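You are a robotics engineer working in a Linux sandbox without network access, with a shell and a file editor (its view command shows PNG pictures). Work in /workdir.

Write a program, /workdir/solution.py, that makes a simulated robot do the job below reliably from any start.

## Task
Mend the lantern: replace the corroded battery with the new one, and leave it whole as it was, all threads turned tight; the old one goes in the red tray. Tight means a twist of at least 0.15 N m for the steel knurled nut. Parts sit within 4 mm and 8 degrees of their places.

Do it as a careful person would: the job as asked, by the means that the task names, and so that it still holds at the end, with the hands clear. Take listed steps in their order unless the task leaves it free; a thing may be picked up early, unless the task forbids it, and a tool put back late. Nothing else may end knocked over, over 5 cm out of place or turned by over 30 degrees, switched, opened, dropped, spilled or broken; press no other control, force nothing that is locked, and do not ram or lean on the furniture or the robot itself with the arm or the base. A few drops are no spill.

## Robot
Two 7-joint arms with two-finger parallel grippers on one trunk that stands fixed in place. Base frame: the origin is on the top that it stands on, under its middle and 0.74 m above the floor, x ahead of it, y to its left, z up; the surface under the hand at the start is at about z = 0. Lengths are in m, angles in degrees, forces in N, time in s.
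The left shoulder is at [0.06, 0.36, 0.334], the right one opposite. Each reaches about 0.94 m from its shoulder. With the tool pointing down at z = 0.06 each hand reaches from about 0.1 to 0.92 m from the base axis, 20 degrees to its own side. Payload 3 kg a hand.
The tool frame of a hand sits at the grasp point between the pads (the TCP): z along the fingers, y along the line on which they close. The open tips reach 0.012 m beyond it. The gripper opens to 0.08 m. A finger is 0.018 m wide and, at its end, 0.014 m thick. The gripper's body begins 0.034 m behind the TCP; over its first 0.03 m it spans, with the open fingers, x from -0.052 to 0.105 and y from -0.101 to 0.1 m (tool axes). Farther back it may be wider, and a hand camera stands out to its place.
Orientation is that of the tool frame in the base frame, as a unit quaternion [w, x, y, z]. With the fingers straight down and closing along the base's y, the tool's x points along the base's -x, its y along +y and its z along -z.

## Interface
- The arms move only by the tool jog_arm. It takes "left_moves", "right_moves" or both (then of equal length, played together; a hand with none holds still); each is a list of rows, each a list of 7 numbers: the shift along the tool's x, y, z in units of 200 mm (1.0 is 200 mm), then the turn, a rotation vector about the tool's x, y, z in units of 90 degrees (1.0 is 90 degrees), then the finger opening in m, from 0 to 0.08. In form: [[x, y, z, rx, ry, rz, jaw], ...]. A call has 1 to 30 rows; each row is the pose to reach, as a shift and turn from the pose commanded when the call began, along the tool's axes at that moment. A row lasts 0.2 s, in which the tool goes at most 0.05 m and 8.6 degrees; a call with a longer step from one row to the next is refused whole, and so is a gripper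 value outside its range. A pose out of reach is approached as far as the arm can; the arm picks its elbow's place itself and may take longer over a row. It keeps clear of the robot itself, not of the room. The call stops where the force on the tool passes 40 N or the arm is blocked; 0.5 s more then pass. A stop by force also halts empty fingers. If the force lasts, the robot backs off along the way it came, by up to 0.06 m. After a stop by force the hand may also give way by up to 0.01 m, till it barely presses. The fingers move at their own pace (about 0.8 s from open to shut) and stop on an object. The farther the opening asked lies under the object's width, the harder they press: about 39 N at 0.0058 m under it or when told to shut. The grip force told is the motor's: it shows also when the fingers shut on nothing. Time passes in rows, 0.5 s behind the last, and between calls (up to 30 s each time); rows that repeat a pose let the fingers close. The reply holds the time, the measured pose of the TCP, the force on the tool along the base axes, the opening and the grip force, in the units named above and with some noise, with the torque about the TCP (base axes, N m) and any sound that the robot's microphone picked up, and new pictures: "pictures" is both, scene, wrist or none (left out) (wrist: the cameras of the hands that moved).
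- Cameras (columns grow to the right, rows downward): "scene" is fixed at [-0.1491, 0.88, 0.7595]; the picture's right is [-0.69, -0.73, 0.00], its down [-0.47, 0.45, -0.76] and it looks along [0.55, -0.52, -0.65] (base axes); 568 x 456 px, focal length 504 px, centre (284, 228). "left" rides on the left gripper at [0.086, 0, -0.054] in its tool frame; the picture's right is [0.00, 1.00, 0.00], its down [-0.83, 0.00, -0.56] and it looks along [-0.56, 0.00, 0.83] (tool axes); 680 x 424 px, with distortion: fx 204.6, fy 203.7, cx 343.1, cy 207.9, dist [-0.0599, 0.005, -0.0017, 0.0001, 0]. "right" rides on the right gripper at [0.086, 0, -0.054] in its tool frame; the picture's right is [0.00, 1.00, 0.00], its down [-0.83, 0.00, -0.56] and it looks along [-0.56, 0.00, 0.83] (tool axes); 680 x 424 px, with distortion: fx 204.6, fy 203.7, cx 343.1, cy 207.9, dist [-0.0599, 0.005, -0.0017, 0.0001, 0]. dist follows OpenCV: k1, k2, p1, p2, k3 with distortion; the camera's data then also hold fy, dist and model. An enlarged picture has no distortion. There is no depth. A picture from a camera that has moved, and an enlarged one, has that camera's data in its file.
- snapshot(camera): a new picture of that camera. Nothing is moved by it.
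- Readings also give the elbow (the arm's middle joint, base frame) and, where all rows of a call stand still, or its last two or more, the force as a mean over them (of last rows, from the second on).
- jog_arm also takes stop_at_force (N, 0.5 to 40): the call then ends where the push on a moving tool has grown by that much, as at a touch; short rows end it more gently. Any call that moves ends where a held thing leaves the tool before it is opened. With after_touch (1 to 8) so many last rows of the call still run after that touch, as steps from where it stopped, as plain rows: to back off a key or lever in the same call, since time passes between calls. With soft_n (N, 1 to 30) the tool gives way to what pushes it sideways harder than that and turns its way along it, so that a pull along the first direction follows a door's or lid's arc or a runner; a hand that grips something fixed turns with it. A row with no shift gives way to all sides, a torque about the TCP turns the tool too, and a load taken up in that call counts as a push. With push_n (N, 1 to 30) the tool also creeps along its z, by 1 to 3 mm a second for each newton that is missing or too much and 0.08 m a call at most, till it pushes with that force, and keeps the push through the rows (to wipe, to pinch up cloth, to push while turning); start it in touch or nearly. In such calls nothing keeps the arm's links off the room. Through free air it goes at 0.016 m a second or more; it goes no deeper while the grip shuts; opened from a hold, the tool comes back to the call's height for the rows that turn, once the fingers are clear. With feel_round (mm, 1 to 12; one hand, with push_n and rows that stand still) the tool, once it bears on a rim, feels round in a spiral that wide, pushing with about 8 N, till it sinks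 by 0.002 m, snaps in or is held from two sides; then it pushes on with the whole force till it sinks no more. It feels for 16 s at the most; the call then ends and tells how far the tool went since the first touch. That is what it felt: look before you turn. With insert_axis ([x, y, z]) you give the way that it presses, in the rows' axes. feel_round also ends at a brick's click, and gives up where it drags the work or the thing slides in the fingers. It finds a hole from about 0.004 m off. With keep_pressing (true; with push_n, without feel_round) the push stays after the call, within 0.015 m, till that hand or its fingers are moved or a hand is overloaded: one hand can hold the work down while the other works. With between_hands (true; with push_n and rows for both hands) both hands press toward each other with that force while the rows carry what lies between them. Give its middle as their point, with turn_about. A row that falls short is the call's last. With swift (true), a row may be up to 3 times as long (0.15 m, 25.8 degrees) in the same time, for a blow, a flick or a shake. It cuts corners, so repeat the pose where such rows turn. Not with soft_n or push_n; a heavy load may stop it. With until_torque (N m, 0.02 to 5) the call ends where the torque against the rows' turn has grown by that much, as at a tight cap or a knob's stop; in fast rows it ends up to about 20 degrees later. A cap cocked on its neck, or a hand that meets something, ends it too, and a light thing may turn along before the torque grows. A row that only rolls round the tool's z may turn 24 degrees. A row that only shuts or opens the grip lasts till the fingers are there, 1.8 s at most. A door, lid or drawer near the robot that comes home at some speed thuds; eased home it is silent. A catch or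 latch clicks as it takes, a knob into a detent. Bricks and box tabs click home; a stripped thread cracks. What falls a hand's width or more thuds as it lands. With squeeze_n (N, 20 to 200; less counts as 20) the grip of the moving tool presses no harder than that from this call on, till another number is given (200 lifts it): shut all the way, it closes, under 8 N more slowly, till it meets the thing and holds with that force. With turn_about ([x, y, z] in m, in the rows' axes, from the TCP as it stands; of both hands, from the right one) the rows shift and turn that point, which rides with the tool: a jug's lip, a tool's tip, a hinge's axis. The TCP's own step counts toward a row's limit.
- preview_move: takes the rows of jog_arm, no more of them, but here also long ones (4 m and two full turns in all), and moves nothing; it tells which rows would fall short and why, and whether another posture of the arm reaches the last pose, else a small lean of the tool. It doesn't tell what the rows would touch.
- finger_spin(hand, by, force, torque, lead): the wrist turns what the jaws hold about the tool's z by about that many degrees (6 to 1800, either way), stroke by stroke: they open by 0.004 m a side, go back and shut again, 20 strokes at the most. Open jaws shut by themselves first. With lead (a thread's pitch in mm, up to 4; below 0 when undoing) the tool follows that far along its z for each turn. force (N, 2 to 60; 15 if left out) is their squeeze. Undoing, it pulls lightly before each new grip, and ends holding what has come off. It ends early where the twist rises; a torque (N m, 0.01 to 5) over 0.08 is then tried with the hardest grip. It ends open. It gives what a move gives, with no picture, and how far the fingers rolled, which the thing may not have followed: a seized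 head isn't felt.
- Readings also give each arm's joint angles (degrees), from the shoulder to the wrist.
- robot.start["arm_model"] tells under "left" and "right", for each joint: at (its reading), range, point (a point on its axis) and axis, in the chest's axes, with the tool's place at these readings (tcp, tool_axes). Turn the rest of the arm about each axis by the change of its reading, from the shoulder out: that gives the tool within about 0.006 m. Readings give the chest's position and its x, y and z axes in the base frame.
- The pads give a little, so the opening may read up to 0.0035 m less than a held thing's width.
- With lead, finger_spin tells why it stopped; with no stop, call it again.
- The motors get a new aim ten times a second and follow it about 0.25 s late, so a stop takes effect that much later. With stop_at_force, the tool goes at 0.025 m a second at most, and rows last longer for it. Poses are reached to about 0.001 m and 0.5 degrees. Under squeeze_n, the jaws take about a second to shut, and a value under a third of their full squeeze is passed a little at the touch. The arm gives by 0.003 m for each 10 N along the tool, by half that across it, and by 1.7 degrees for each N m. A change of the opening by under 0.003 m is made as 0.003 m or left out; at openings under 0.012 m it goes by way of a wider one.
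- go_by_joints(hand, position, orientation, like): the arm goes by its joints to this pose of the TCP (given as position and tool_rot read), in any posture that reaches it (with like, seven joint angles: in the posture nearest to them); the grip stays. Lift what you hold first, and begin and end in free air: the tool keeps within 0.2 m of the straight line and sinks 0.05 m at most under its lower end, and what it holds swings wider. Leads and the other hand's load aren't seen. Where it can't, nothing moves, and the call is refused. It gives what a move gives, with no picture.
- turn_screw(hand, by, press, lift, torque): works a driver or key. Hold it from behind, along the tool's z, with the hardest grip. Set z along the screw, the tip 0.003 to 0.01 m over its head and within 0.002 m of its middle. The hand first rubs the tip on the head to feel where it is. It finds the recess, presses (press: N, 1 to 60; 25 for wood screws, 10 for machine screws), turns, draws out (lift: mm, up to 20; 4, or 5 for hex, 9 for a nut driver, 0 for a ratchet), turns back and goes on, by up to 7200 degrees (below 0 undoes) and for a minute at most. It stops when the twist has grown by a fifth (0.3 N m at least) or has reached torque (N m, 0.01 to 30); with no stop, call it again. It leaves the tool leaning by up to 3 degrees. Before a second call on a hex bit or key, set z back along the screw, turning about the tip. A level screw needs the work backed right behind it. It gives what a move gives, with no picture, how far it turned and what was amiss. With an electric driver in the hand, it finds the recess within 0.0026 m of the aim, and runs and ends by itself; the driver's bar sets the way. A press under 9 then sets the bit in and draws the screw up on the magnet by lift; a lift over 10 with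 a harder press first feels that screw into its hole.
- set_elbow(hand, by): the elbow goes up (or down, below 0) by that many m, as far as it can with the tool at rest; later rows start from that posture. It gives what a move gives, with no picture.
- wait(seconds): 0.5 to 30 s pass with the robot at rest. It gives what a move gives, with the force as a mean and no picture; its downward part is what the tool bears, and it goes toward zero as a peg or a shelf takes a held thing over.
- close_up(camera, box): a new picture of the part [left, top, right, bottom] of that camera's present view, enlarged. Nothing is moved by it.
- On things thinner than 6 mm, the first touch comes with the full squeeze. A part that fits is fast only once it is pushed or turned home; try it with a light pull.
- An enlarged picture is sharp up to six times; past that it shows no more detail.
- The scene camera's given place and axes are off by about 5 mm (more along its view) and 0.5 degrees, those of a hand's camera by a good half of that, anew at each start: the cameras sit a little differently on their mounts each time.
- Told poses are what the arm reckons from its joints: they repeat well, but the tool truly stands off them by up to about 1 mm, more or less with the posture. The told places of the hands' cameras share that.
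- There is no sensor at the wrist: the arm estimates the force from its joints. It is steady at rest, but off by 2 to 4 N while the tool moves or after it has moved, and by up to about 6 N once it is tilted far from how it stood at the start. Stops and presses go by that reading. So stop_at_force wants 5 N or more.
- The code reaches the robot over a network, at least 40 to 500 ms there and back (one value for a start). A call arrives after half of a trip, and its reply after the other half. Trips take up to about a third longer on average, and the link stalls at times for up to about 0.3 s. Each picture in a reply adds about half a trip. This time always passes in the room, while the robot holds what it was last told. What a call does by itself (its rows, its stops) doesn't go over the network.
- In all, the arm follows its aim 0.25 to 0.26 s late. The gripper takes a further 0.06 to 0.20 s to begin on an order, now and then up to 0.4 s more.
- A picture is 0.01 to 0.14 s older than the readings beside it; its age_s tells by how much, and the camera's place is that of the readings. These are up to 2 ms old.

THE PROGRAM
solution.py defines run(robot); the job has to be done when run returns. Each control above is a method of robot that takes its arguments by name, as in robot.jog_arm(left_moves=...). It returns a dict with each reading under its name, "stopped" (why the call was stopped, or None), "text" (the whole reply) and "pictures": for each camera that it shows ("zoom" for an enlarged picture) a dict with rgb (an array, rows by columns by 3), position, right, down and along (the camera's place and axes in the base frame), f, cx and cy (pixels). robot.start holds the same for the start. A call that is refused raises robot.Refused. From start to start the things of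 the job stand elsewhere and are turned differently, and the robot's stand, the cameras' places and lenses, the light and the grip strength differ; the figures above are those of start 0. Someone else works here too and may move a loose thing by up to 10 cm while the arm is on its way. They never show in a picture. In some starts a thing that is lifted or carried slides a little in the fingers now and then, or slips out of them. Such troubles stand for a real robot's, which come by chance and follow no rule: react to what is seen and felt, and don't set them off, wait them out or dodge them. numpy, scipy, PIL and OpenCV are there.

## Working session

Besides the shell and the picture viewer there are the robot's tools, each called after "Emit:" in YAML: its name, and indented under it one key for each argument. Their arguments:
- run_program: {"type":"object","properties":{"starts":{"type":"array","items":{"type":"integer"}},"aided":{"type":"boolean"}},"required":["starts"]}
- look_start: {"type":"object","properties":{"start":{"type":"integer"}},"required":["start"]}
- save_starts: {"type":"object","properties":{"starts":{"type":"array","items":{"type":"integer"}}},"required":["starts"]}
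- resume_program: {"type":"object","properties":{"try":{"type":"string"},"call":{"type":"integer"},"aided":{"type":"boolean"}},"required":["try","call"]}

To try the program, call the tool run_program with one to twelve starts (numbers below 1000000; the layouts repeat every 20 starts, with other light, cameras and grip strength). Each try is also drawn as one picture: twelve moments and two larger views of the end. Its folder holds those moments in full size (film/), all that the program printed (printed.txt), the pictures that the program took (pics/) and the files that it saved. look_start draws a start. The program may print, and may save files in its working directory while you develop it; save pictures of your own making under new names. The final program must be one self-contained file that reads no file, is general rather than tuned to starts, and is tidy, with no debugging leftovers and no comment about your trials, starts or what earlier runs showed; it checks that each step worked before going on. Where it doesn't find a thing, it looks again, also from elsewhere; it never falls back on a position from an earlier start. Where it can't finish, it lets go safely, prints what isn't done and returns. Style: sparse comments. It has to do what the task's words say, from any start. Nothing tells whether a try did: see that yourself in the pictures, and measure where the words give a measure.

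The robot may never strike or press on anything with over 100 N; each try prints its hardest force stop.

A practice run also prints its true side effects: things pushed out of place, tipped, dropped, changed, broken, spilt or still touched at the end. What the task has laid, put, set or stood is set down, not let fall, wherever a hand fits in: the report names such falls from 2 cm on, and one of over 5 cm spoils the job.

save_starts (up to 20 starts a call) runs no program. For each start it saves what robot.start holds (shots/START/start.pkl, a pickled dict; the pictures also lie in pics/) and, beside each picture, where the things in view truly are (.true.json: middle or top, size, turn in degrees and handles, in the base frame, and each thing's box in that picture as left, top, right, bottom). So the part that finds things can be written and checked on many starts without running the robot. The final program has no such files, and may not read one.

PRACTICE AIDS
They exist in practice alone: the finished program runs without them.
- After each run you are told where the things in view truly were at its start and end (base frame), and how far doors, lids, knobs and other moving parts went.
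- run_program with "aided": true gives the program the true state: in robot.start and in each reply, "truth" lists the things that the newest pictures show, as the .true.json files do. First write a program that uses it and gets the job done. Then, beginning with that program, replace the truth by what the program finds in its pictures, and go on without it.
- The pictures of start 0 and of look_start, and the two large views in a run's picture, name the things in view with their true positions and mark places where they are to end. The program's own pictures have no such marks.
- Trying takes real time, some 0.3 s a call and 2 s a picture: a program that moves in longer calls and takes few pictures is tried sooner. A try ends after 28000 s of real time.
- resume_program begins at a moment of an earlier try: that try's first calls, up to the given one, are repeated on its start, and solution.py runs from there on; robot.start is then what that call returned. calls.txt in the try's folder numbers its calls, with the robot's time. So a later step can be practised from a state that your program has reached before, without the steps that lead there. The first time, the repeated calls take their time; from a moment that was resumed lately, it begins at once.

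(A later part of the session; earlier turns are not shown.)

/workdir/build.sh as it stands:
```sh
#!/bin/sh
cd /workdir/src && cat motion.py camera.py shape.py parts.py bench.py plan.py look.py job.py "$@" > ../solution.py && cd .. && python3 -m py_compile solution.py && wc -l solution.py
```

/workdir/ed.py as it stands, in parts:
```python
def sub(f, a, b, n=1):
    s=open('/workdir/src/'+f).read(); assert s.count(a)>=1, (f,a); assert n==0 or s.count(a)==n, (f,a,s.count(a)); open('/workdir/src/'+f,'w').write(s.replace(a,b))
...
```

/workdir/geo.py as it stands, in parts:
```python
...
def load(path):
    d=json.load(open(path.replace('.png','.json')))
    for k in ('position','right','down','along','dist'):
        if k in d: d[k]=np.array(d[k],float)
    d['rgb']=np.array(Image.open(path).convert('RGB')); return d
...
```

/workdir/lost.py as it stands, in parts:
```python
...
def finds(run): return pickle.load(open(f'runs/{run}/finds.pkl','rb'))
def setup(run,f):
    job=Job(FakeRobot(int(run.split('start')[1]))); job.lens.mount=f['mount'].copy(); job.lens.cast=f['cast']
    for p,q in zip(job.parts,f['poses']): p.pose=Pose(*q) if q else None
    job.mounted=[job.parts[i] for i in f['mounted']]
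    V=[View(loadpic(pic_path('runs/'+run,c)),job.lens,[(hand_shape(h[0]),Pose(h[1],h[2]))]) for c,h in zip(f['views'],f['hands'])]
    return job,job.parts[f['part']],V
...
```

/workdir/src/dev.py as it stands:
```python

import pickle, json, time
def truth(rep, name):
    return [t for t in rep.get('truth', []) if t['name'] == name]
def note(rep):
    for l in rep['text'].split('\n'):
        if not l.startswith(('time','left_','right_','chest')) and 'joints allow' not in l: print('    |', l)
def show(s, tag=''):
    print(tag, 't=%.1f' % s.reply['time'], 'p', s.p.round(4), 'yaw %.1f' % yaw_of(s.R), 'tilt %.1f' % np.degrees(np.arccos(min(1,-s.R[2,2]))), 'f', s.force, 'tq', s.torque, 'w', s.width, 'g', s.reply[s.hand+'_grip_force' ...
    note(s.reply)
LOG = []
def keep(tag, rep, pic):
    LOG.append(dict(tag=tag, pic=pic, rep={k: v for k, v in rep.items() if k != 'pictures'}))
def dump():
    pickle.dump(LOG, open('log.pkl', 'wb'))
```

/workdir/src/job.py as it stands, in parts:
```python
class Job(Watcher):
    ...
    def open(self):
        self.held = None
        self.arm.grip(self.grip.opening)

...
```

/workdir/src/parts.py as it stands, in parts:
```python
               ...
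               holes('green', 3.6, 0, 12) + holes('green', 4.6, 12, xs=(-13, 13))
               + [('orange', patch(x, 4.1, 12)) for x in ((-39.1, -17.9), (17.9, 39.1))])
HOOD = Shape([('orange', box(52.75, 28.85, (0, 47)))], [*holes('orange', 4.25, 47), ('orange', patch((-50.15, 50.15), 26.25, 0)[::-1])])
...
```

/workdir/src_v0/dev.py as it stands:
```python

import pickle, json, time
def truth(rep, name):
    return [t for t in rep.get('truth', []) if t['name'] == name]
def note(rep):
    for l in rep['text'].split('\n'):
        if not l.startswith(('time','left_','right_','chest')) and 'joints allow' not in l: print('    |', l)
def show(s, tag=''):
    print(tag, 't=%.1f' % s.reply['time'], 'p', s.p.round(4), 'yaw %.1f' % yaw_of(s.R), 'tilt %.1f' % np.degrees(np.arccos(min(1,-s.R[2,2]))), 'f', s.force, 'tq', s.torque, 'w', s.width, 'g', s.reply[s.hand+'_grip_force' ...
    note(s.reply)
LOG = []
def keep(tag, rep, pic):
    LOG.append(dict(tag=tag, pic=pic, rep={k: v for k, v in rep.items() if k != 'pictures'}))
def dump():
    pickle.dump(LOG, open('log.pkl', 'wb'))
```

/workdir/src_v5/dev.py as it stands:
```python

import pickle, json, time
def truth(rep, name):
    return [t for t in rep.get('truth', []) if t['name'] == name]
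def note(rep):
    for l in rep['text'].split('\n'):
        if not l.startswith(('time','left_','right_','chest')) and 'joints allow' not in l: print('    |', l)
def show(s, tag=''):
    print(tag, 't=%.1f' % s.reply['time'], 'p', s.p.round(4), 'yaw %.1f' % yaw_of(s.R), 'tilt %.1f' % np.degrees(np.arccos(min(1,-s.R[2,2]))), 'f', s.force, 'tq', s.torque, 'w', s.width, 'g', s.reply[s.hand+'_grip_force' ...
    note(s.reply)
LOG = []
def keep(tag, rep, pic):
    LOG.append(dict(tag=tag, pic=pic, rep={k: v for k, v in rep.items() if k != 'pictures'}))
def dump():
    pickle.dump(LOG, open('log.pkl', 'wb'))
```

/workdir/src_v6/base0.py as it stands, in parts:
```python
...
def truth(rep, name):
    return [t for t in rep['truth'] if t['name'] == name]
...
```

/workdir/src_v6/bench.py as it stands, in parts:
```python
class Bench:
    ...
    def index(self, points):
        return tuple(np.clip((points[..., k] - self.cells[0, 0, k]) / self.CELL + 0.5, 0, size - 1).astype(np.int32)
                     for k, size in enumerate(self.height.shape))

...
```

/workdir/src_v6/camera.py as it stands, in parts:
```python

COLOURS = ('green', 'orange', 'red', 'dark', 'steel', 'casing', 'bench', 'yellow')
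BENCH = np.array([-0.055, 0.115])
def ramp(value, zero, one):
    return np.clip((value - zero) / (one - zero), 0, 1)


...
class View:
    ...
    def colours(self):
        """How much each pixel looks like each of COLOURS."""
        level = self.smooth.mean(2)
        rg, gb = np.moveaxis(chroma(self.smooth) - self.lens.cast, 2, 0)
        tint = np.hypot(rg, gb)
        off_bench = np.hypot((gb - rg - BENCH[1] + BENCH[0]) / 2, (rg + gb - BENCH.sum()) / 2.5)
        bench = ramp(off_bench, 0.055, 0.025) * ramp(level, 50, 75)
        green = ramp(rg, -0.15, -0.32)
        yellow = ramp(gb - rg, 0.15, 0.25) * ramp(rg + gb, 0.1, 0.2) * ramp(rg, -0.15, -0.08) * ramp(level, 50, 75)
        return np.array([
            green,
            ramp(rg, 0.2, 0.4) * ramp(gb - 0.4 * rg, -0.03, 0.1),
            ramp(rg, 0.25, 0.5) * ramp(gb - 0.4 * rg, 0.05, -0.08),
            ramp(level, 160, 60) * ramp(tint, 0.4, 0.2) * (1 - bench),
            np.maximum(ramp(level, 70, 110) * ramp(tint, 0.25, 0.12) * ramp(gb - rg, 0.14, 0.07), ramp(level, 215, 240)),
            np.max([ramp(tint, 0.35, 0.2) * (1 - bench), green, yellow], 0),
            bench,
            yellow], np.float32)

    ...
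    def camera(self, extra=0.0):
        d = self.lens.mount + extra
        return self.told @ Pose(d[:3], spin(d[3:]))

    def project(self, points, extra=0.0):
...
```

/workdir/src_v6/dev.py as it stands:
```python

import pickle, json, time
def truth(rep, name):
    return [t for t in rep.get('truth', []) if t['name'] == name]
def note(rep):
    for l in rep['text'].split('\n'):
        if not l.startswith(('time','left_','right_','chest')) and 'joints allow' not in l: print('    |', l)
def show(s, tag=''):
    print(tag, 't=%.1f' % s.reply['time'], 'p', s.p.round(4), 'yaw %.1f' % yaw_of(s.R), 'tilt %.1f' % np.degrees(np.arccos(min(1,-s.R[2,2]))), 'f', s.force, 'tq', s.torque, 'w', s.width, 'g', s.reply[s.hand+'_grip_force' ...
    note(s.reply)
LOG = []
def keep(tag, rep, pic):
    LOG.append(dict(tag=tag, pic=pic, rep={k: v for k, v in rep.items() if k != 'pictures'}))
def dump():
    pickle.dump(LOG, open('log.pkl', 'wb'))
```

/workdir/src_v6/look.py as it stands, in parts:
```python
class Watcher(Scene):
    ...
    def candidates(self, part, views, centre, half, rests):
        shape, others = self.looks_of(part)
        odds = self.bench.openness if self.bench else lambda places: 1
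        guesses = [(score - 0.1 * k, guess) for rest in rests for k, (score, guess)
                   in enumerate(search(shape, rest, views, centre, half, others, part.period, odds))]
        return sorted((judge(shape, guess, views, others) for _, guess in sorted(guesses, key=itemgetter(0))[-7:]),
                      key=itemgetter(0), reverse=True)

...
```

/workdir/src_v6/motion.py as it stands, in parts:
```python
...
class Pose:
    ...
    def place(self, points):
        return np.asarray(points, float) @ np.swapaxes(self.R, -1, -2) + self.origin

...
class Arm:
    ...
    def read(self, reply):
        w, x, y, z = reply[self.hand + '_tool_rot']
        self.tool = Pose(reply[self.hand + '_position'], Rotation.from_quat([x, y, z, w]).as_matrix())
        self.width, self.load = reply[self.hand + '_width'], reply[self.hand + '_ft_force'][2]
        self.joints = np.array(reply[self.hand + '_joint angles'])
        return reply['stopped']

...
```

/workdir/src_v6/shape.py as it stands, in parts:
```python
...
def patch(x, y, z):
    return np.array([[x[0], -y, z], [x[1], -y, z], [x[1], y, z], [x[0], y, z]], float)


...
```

```bash
cd /workdir && cat lost.py pv.py | cut -c1-200; python3 - <<'EOF'
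import pickle,glob
for r in sorted(glob.glob('runs/0[23]*/finds.pkl')):
    F=[f for f in pickle.load(open(r,'rb')) if f['part']==2 and f['half'][0]<0.03]
    if F: print(r[5:-10],[(f['views'][0],[t['tilt'] for T in f.get('truth',[])[-1:] for t in T if 'bridge' in t['name']]) for f in F])
EOF
```

```text
from dev import *
def finds(run): return pickle.load(open(f'runs/{run}/finds.pkl','rb'))
def setup(run,f):
    job=Job(FakeRobot(int(run.split('start')[1]))); job.lens.mount=f['mount'].copy(); job.lens.cast=f['cast']
    for p,q in zip(job.parts,f['poses']): p.pose=Pose(*q) if q else None
    job.mounted=[job.parts[i] for i in f['mounted']]
    V=[View(loadpic(pic_path('runs/'+run,c)),job.lens,[(hand_shape(h[0]),Pose(h[1],h[2]))]) for c,h in zip(f['views'],f['hands'])]
    return job,job.parts[f['part']],V
if __name__=='__main__':
    for s in (101,105,107,112,113,116,117):
        run=f'022_start{s}'; L=open(f'runs/{run}/trace.txt').read().split('\n')
        for i,l in enumerate(L):
            if l.startswith('FAILED') and 'nowhere' in l:
                j=max(k for k in range(i) if L[k].startswith('DROP')); name=L[j].split()[-1]
                call=next(int(x.split()[0][1:]) for x in L[j:] if x.startswith('  #'))
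                print(s,L[j],call,[x.strip() for x in L[j:i] if x.startswith('      T') and name in x][:4])
                print('    ',[x.strip()[:200] for x in L[j:i] if 'cands' in x][:2])
import sys
from dev import *
from mont import mont
out,cols,scale=sys.argv[1],int(sys.argv[2]),float(sys.argv[3]); files=[]; run=None
for a in sys.argv[4:]:
    if 'start' in a: run='runs/'+a
    else: files.append(pic_path(run,int(a)))
mont(files,out,cols,scale)
022_start101 [(597, [0]), (636, [])]
022_start105 [(850, [0])]
022_start107 [(574, [0]), (608, []), (634, [180]), (680, [0]), (717, [180])]
022_start112 [(354, [])]
022_start116 [(445, [])]
022_start117 [(441, []), (475, [0])]
027_start132 [(230, [])]
027_start133 [(221, [90])]
027_start137 [(295, [180])]
029_start152 [(358, [180])]
029_start153 [(540, [6])]
029_start154 [(364, [0])]
029_start159 [(327, [0])]
031_start167 [(314, []), (328, []), (348, []), (367, [])]
031_start169 [(206, []), (226, []), (246, [])]
035_start174 [(287, [0]), (301, [0]), (321, [90]), (340, [0]), (360, [90]), (380, [0]), (400, [0]), (420, [90]), (440, [0])]
```

```bash
cd /workdir && cat > t27.py <<'EOF'
from lost import *
CASES=[('035_start174',287),('035_start174',340),('035_start174',380),('035_start174',440),('022_start107',574),('029_start159',327),('022_start107',634),('022_start107',717),('027_start137',295),('029_start152',358)]
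if __name__=='__main__':
    rows=[]
    for run,c in CASES:
        f=[f for f in finds(run) if f['views'][0]==c][0]; job,part,V=setup(run,f)
        C=job.candidates(part,V,f['centre'],f['half'],part.rests)
        print(run,c,[('%.2f %.2f up%.0f'%(a,b,p.R[2,2])) for a,b,p in C[:2]])
        row=[]
        for v in V:
            u=v.project(C[0][2].place(part.shape.middle)[None])[0]; s=v.focal[0]*0.115/np.linalg.norm(v.camera().p-C[0][2].p)
            row.append(cv2.resize(cv2.getRectSubPix(v.rgb.astype(np.uint8),(int(s),int(s)),tuple(map(float,u))),(200,200)))
        rows.append(np.hstack(row))
    cv2.imwrite('v/br.png',np.hstack([np.vstack(rows[:5]),np.vstack(rows[5:])])[...,::-1])
EOF
python3 t27.py
```

```text
035_start174 287 ['0.43 0.65 up-1', '0.40 0.69 up1']
035_start174 340 ['0.64 0.93 up-1', '0.62 0.93 up1']
035_start174 380 ['0.65 0.95 up-1', '0.60 0.95 up1']
035_start174 440 ['0.52 0.79 up1', '0.49 0.76 up-1']Traceback (most recent call last):
  File "/workdir/t27.py", line 6, in <module>
    f=[f for f in finds(run) if f['views'][0]==c][0]; job,part,V=setup(run,f)
                                                                 ~~~~~^^^^^^^
  File "/workdir/lost.py", line 7, in setup
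    V=[View(loadpic(pic_path('runs/'+run,c)),job.lens,[(hand_shape(h[0]),Pose(h[1],h[2]))]) for c,h in zip(f['views'],f['hands'])]
                    ~~~~~~~~^^^^^^^^^^^^^^^
  File "/workdir/dev.py", line 86, in pic_path
    return files[calls.index(c)]
           ~~~~~^^^^^^^^^^^^^^^^
IndexError: list index out of range
```

View /workdir/v/br.png

```text
The path /workdir/v/br.png does not exist. Please provide a valid path.
```

```bash
cd /workdir && sed -i "s/^CASES=.*/CASES=[('035_start174',287),('035_start174',340),('035_start174',380),('029_start154',364),('029_start159',327),('031_start167',328),('031_start169',206),('031_start169',246),('027_start137',295),('029_start152',358)]/" t27.py && python3 t27.py
```

```text
035_start174 287 ['0.43 0.65 up-1', '0.40 0.69 up1']
035_start174 340 ['0.64 0.93 up-1', '0.62 0.93 up1']
035_start174 380 ['0.65 0.95 up-1', '0.60 0.95 up1']
029_start154 364 ['0.48 0.64 up1', '0.44 0.65 up-1']
029_start159 327 ['0.78 0.97 up1', '0.67 0.95 up-1']
031_start167 328 ['0.52 0.73 up1', '0.52 0.76 up-1']
031_start169 206 ['0.63 0.99 up-1', '0.63 0.98 up1']
031_start169 246 ['0.63 0.99 up1', '0.62 0.99 up-1']Traceback (most recent call last):
  File "/workdir/t27.py", line 6, in <module>
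    f=[f for f in finds(run) if f['views'][0]==c][0]; job,part,V=setup(run,f)
                                                                 ~~~~~^^^^^^^
  File "/workdir/lost.py", line 7, in setup
    V=[View(loadpic(pic_path('runs/'+run,c)),job.lens,[(hand_shape(h[0]),Pose(h[1],h[2]))]) for c,h in zip(f['views'],f['hands'])]
                    ~~~~~~~~^^^^^^^^^^^^^^^
  File "/workdir/dev.py", line 86, in pic_path
    return files[calls.index(c)]
           ~~~~~^^^^^^^^^^^^^^^^
IndexError: list index out of range
```

View /workdir/v/br.png

```text
The path /workdir/v/br.png does not exist. Please provide a valid path.
```

```bash
cd /workdir && sed -i "s/('027_start137',295)/('031_start167',367)/" t27.py && python3 t27.py | tail -2
```

```text
031_start167 367 ['0.44 0.64 up1', '0.44 0.70 up-1']
029_start152 358 ['0.72 0.86 up-1', '0.48 0.66 up-1']
```

View /workdir/v/br.png

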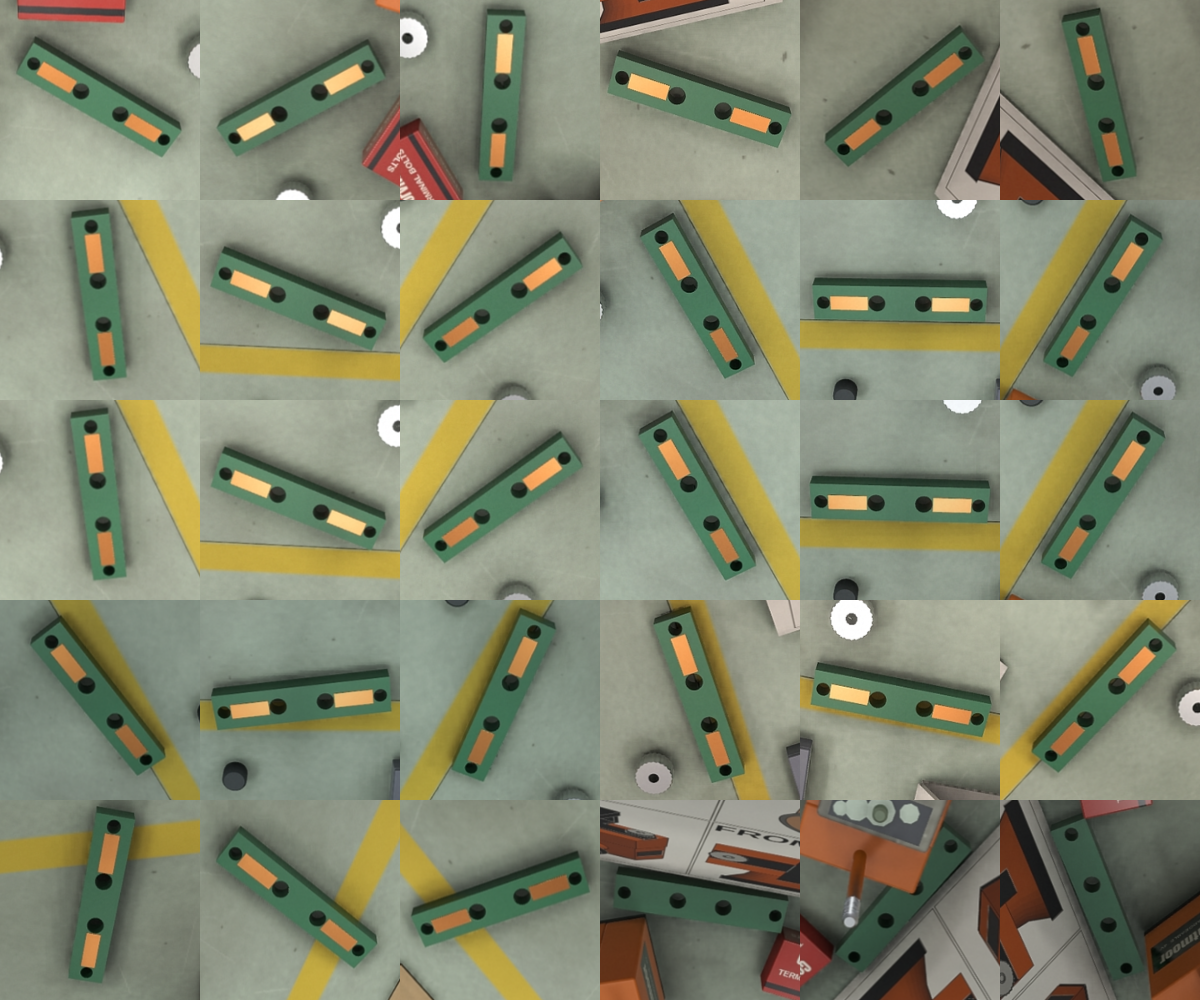

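```bash
cd /workdir && python3 - <<'EOF'
from ed import *
sub('camera.py', "'casing', 'bench', 'yellow')", "'casing', 'copper', 'bench', 'yellow')")
sub('camera.py', """green, yellow], 0),
            bench,""", """green, yellow], 0),
            np.maximum(ramp(rg + gb, 0.1, 0.3), ramp(level, 215, 240)),
            bench,""")
sub('parts.py', "[('orange', patch(x, 4.1, 12))", "[('copper', patch(x, 4.1, 12))")
EOF
./build.sh; python3 t27.py
```

```text
1606 solution.py
035_start174 287 ['0.58 0.69 up1', '0.43 0.65 up-1']
035_start174 340 ['0.80 0.94 up1', '0.64 0.93 up-1']
035_start174 380 ['0.82 0.94 up1', '0.65 0.95 up-1']
029_start154 364 ['0.54 0.63 up1', '0.44 0.65 up-1']
029_start159 327 ['0.86 0.97 up1', '0.67 0.95 up-1']
031_start167 328 ['0.62 0.73 up1', '0.52 0.76 up-1']
031_start169 206 ['0.79 0.98 up1', '0.63 0.99 up-1']
031_start169 246 ['0.79 0.99 up1', '0.62 0.99 up-1']
031_start167 367 ['0.49 0.64 up1', '0.44 0.70 up-1']
029_start152 358 ['0.72 0.86 up-1', '0.48 0.66 up-1']
```

```bash
cd /workdir && cat > t28.py <<'EOF'
import glob,re,sys
for r in sorted(sum([glob.glob('runs/%s_*/trace.txt'%a) for a in sys.argv[1:]],[])):
    L=open(r).read().split('\n'); n=0; truth={}
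    for l in L:
        if l.startswith('  #'): n=l.split()[0]
        if l.startswith('      T '): truth[l[8:].split(' (')[0].split()[-1]]=l[l.index('('):]
        if 'cands' in l and 'half 0.025' in l:
            name=l.split('cands ')[1].split(' half')[0]
            C=re.findall(r'\[([\d.]+) ([\d.]+) r(\d) (\[[^]]*\])',l)
            other=[c for c in C if c[2]!=C[0][2]]
            if other and float(C[0][1])>0.45 and float(other[0][0])>0.8*float(C[0][0]) and 'bridge' not in name:
                print(r[5:-10],n,name,*C[0],'vs',*other[0][:3],truth.get(name.split()[-1],'')[:70])
EOF
python3 t28.py 028 029 031 035
```

```text
028_start147 #295 new battery 0.69 0.88 1 [226 294  23] vs 0.57 0.86 2 
```

```bash
cd /workdir && ./build.sh trace.py; df -h . | tail -1
```

```text
1710 solution.py
/dev/vda        252G  3.6G   78G   5% /
```

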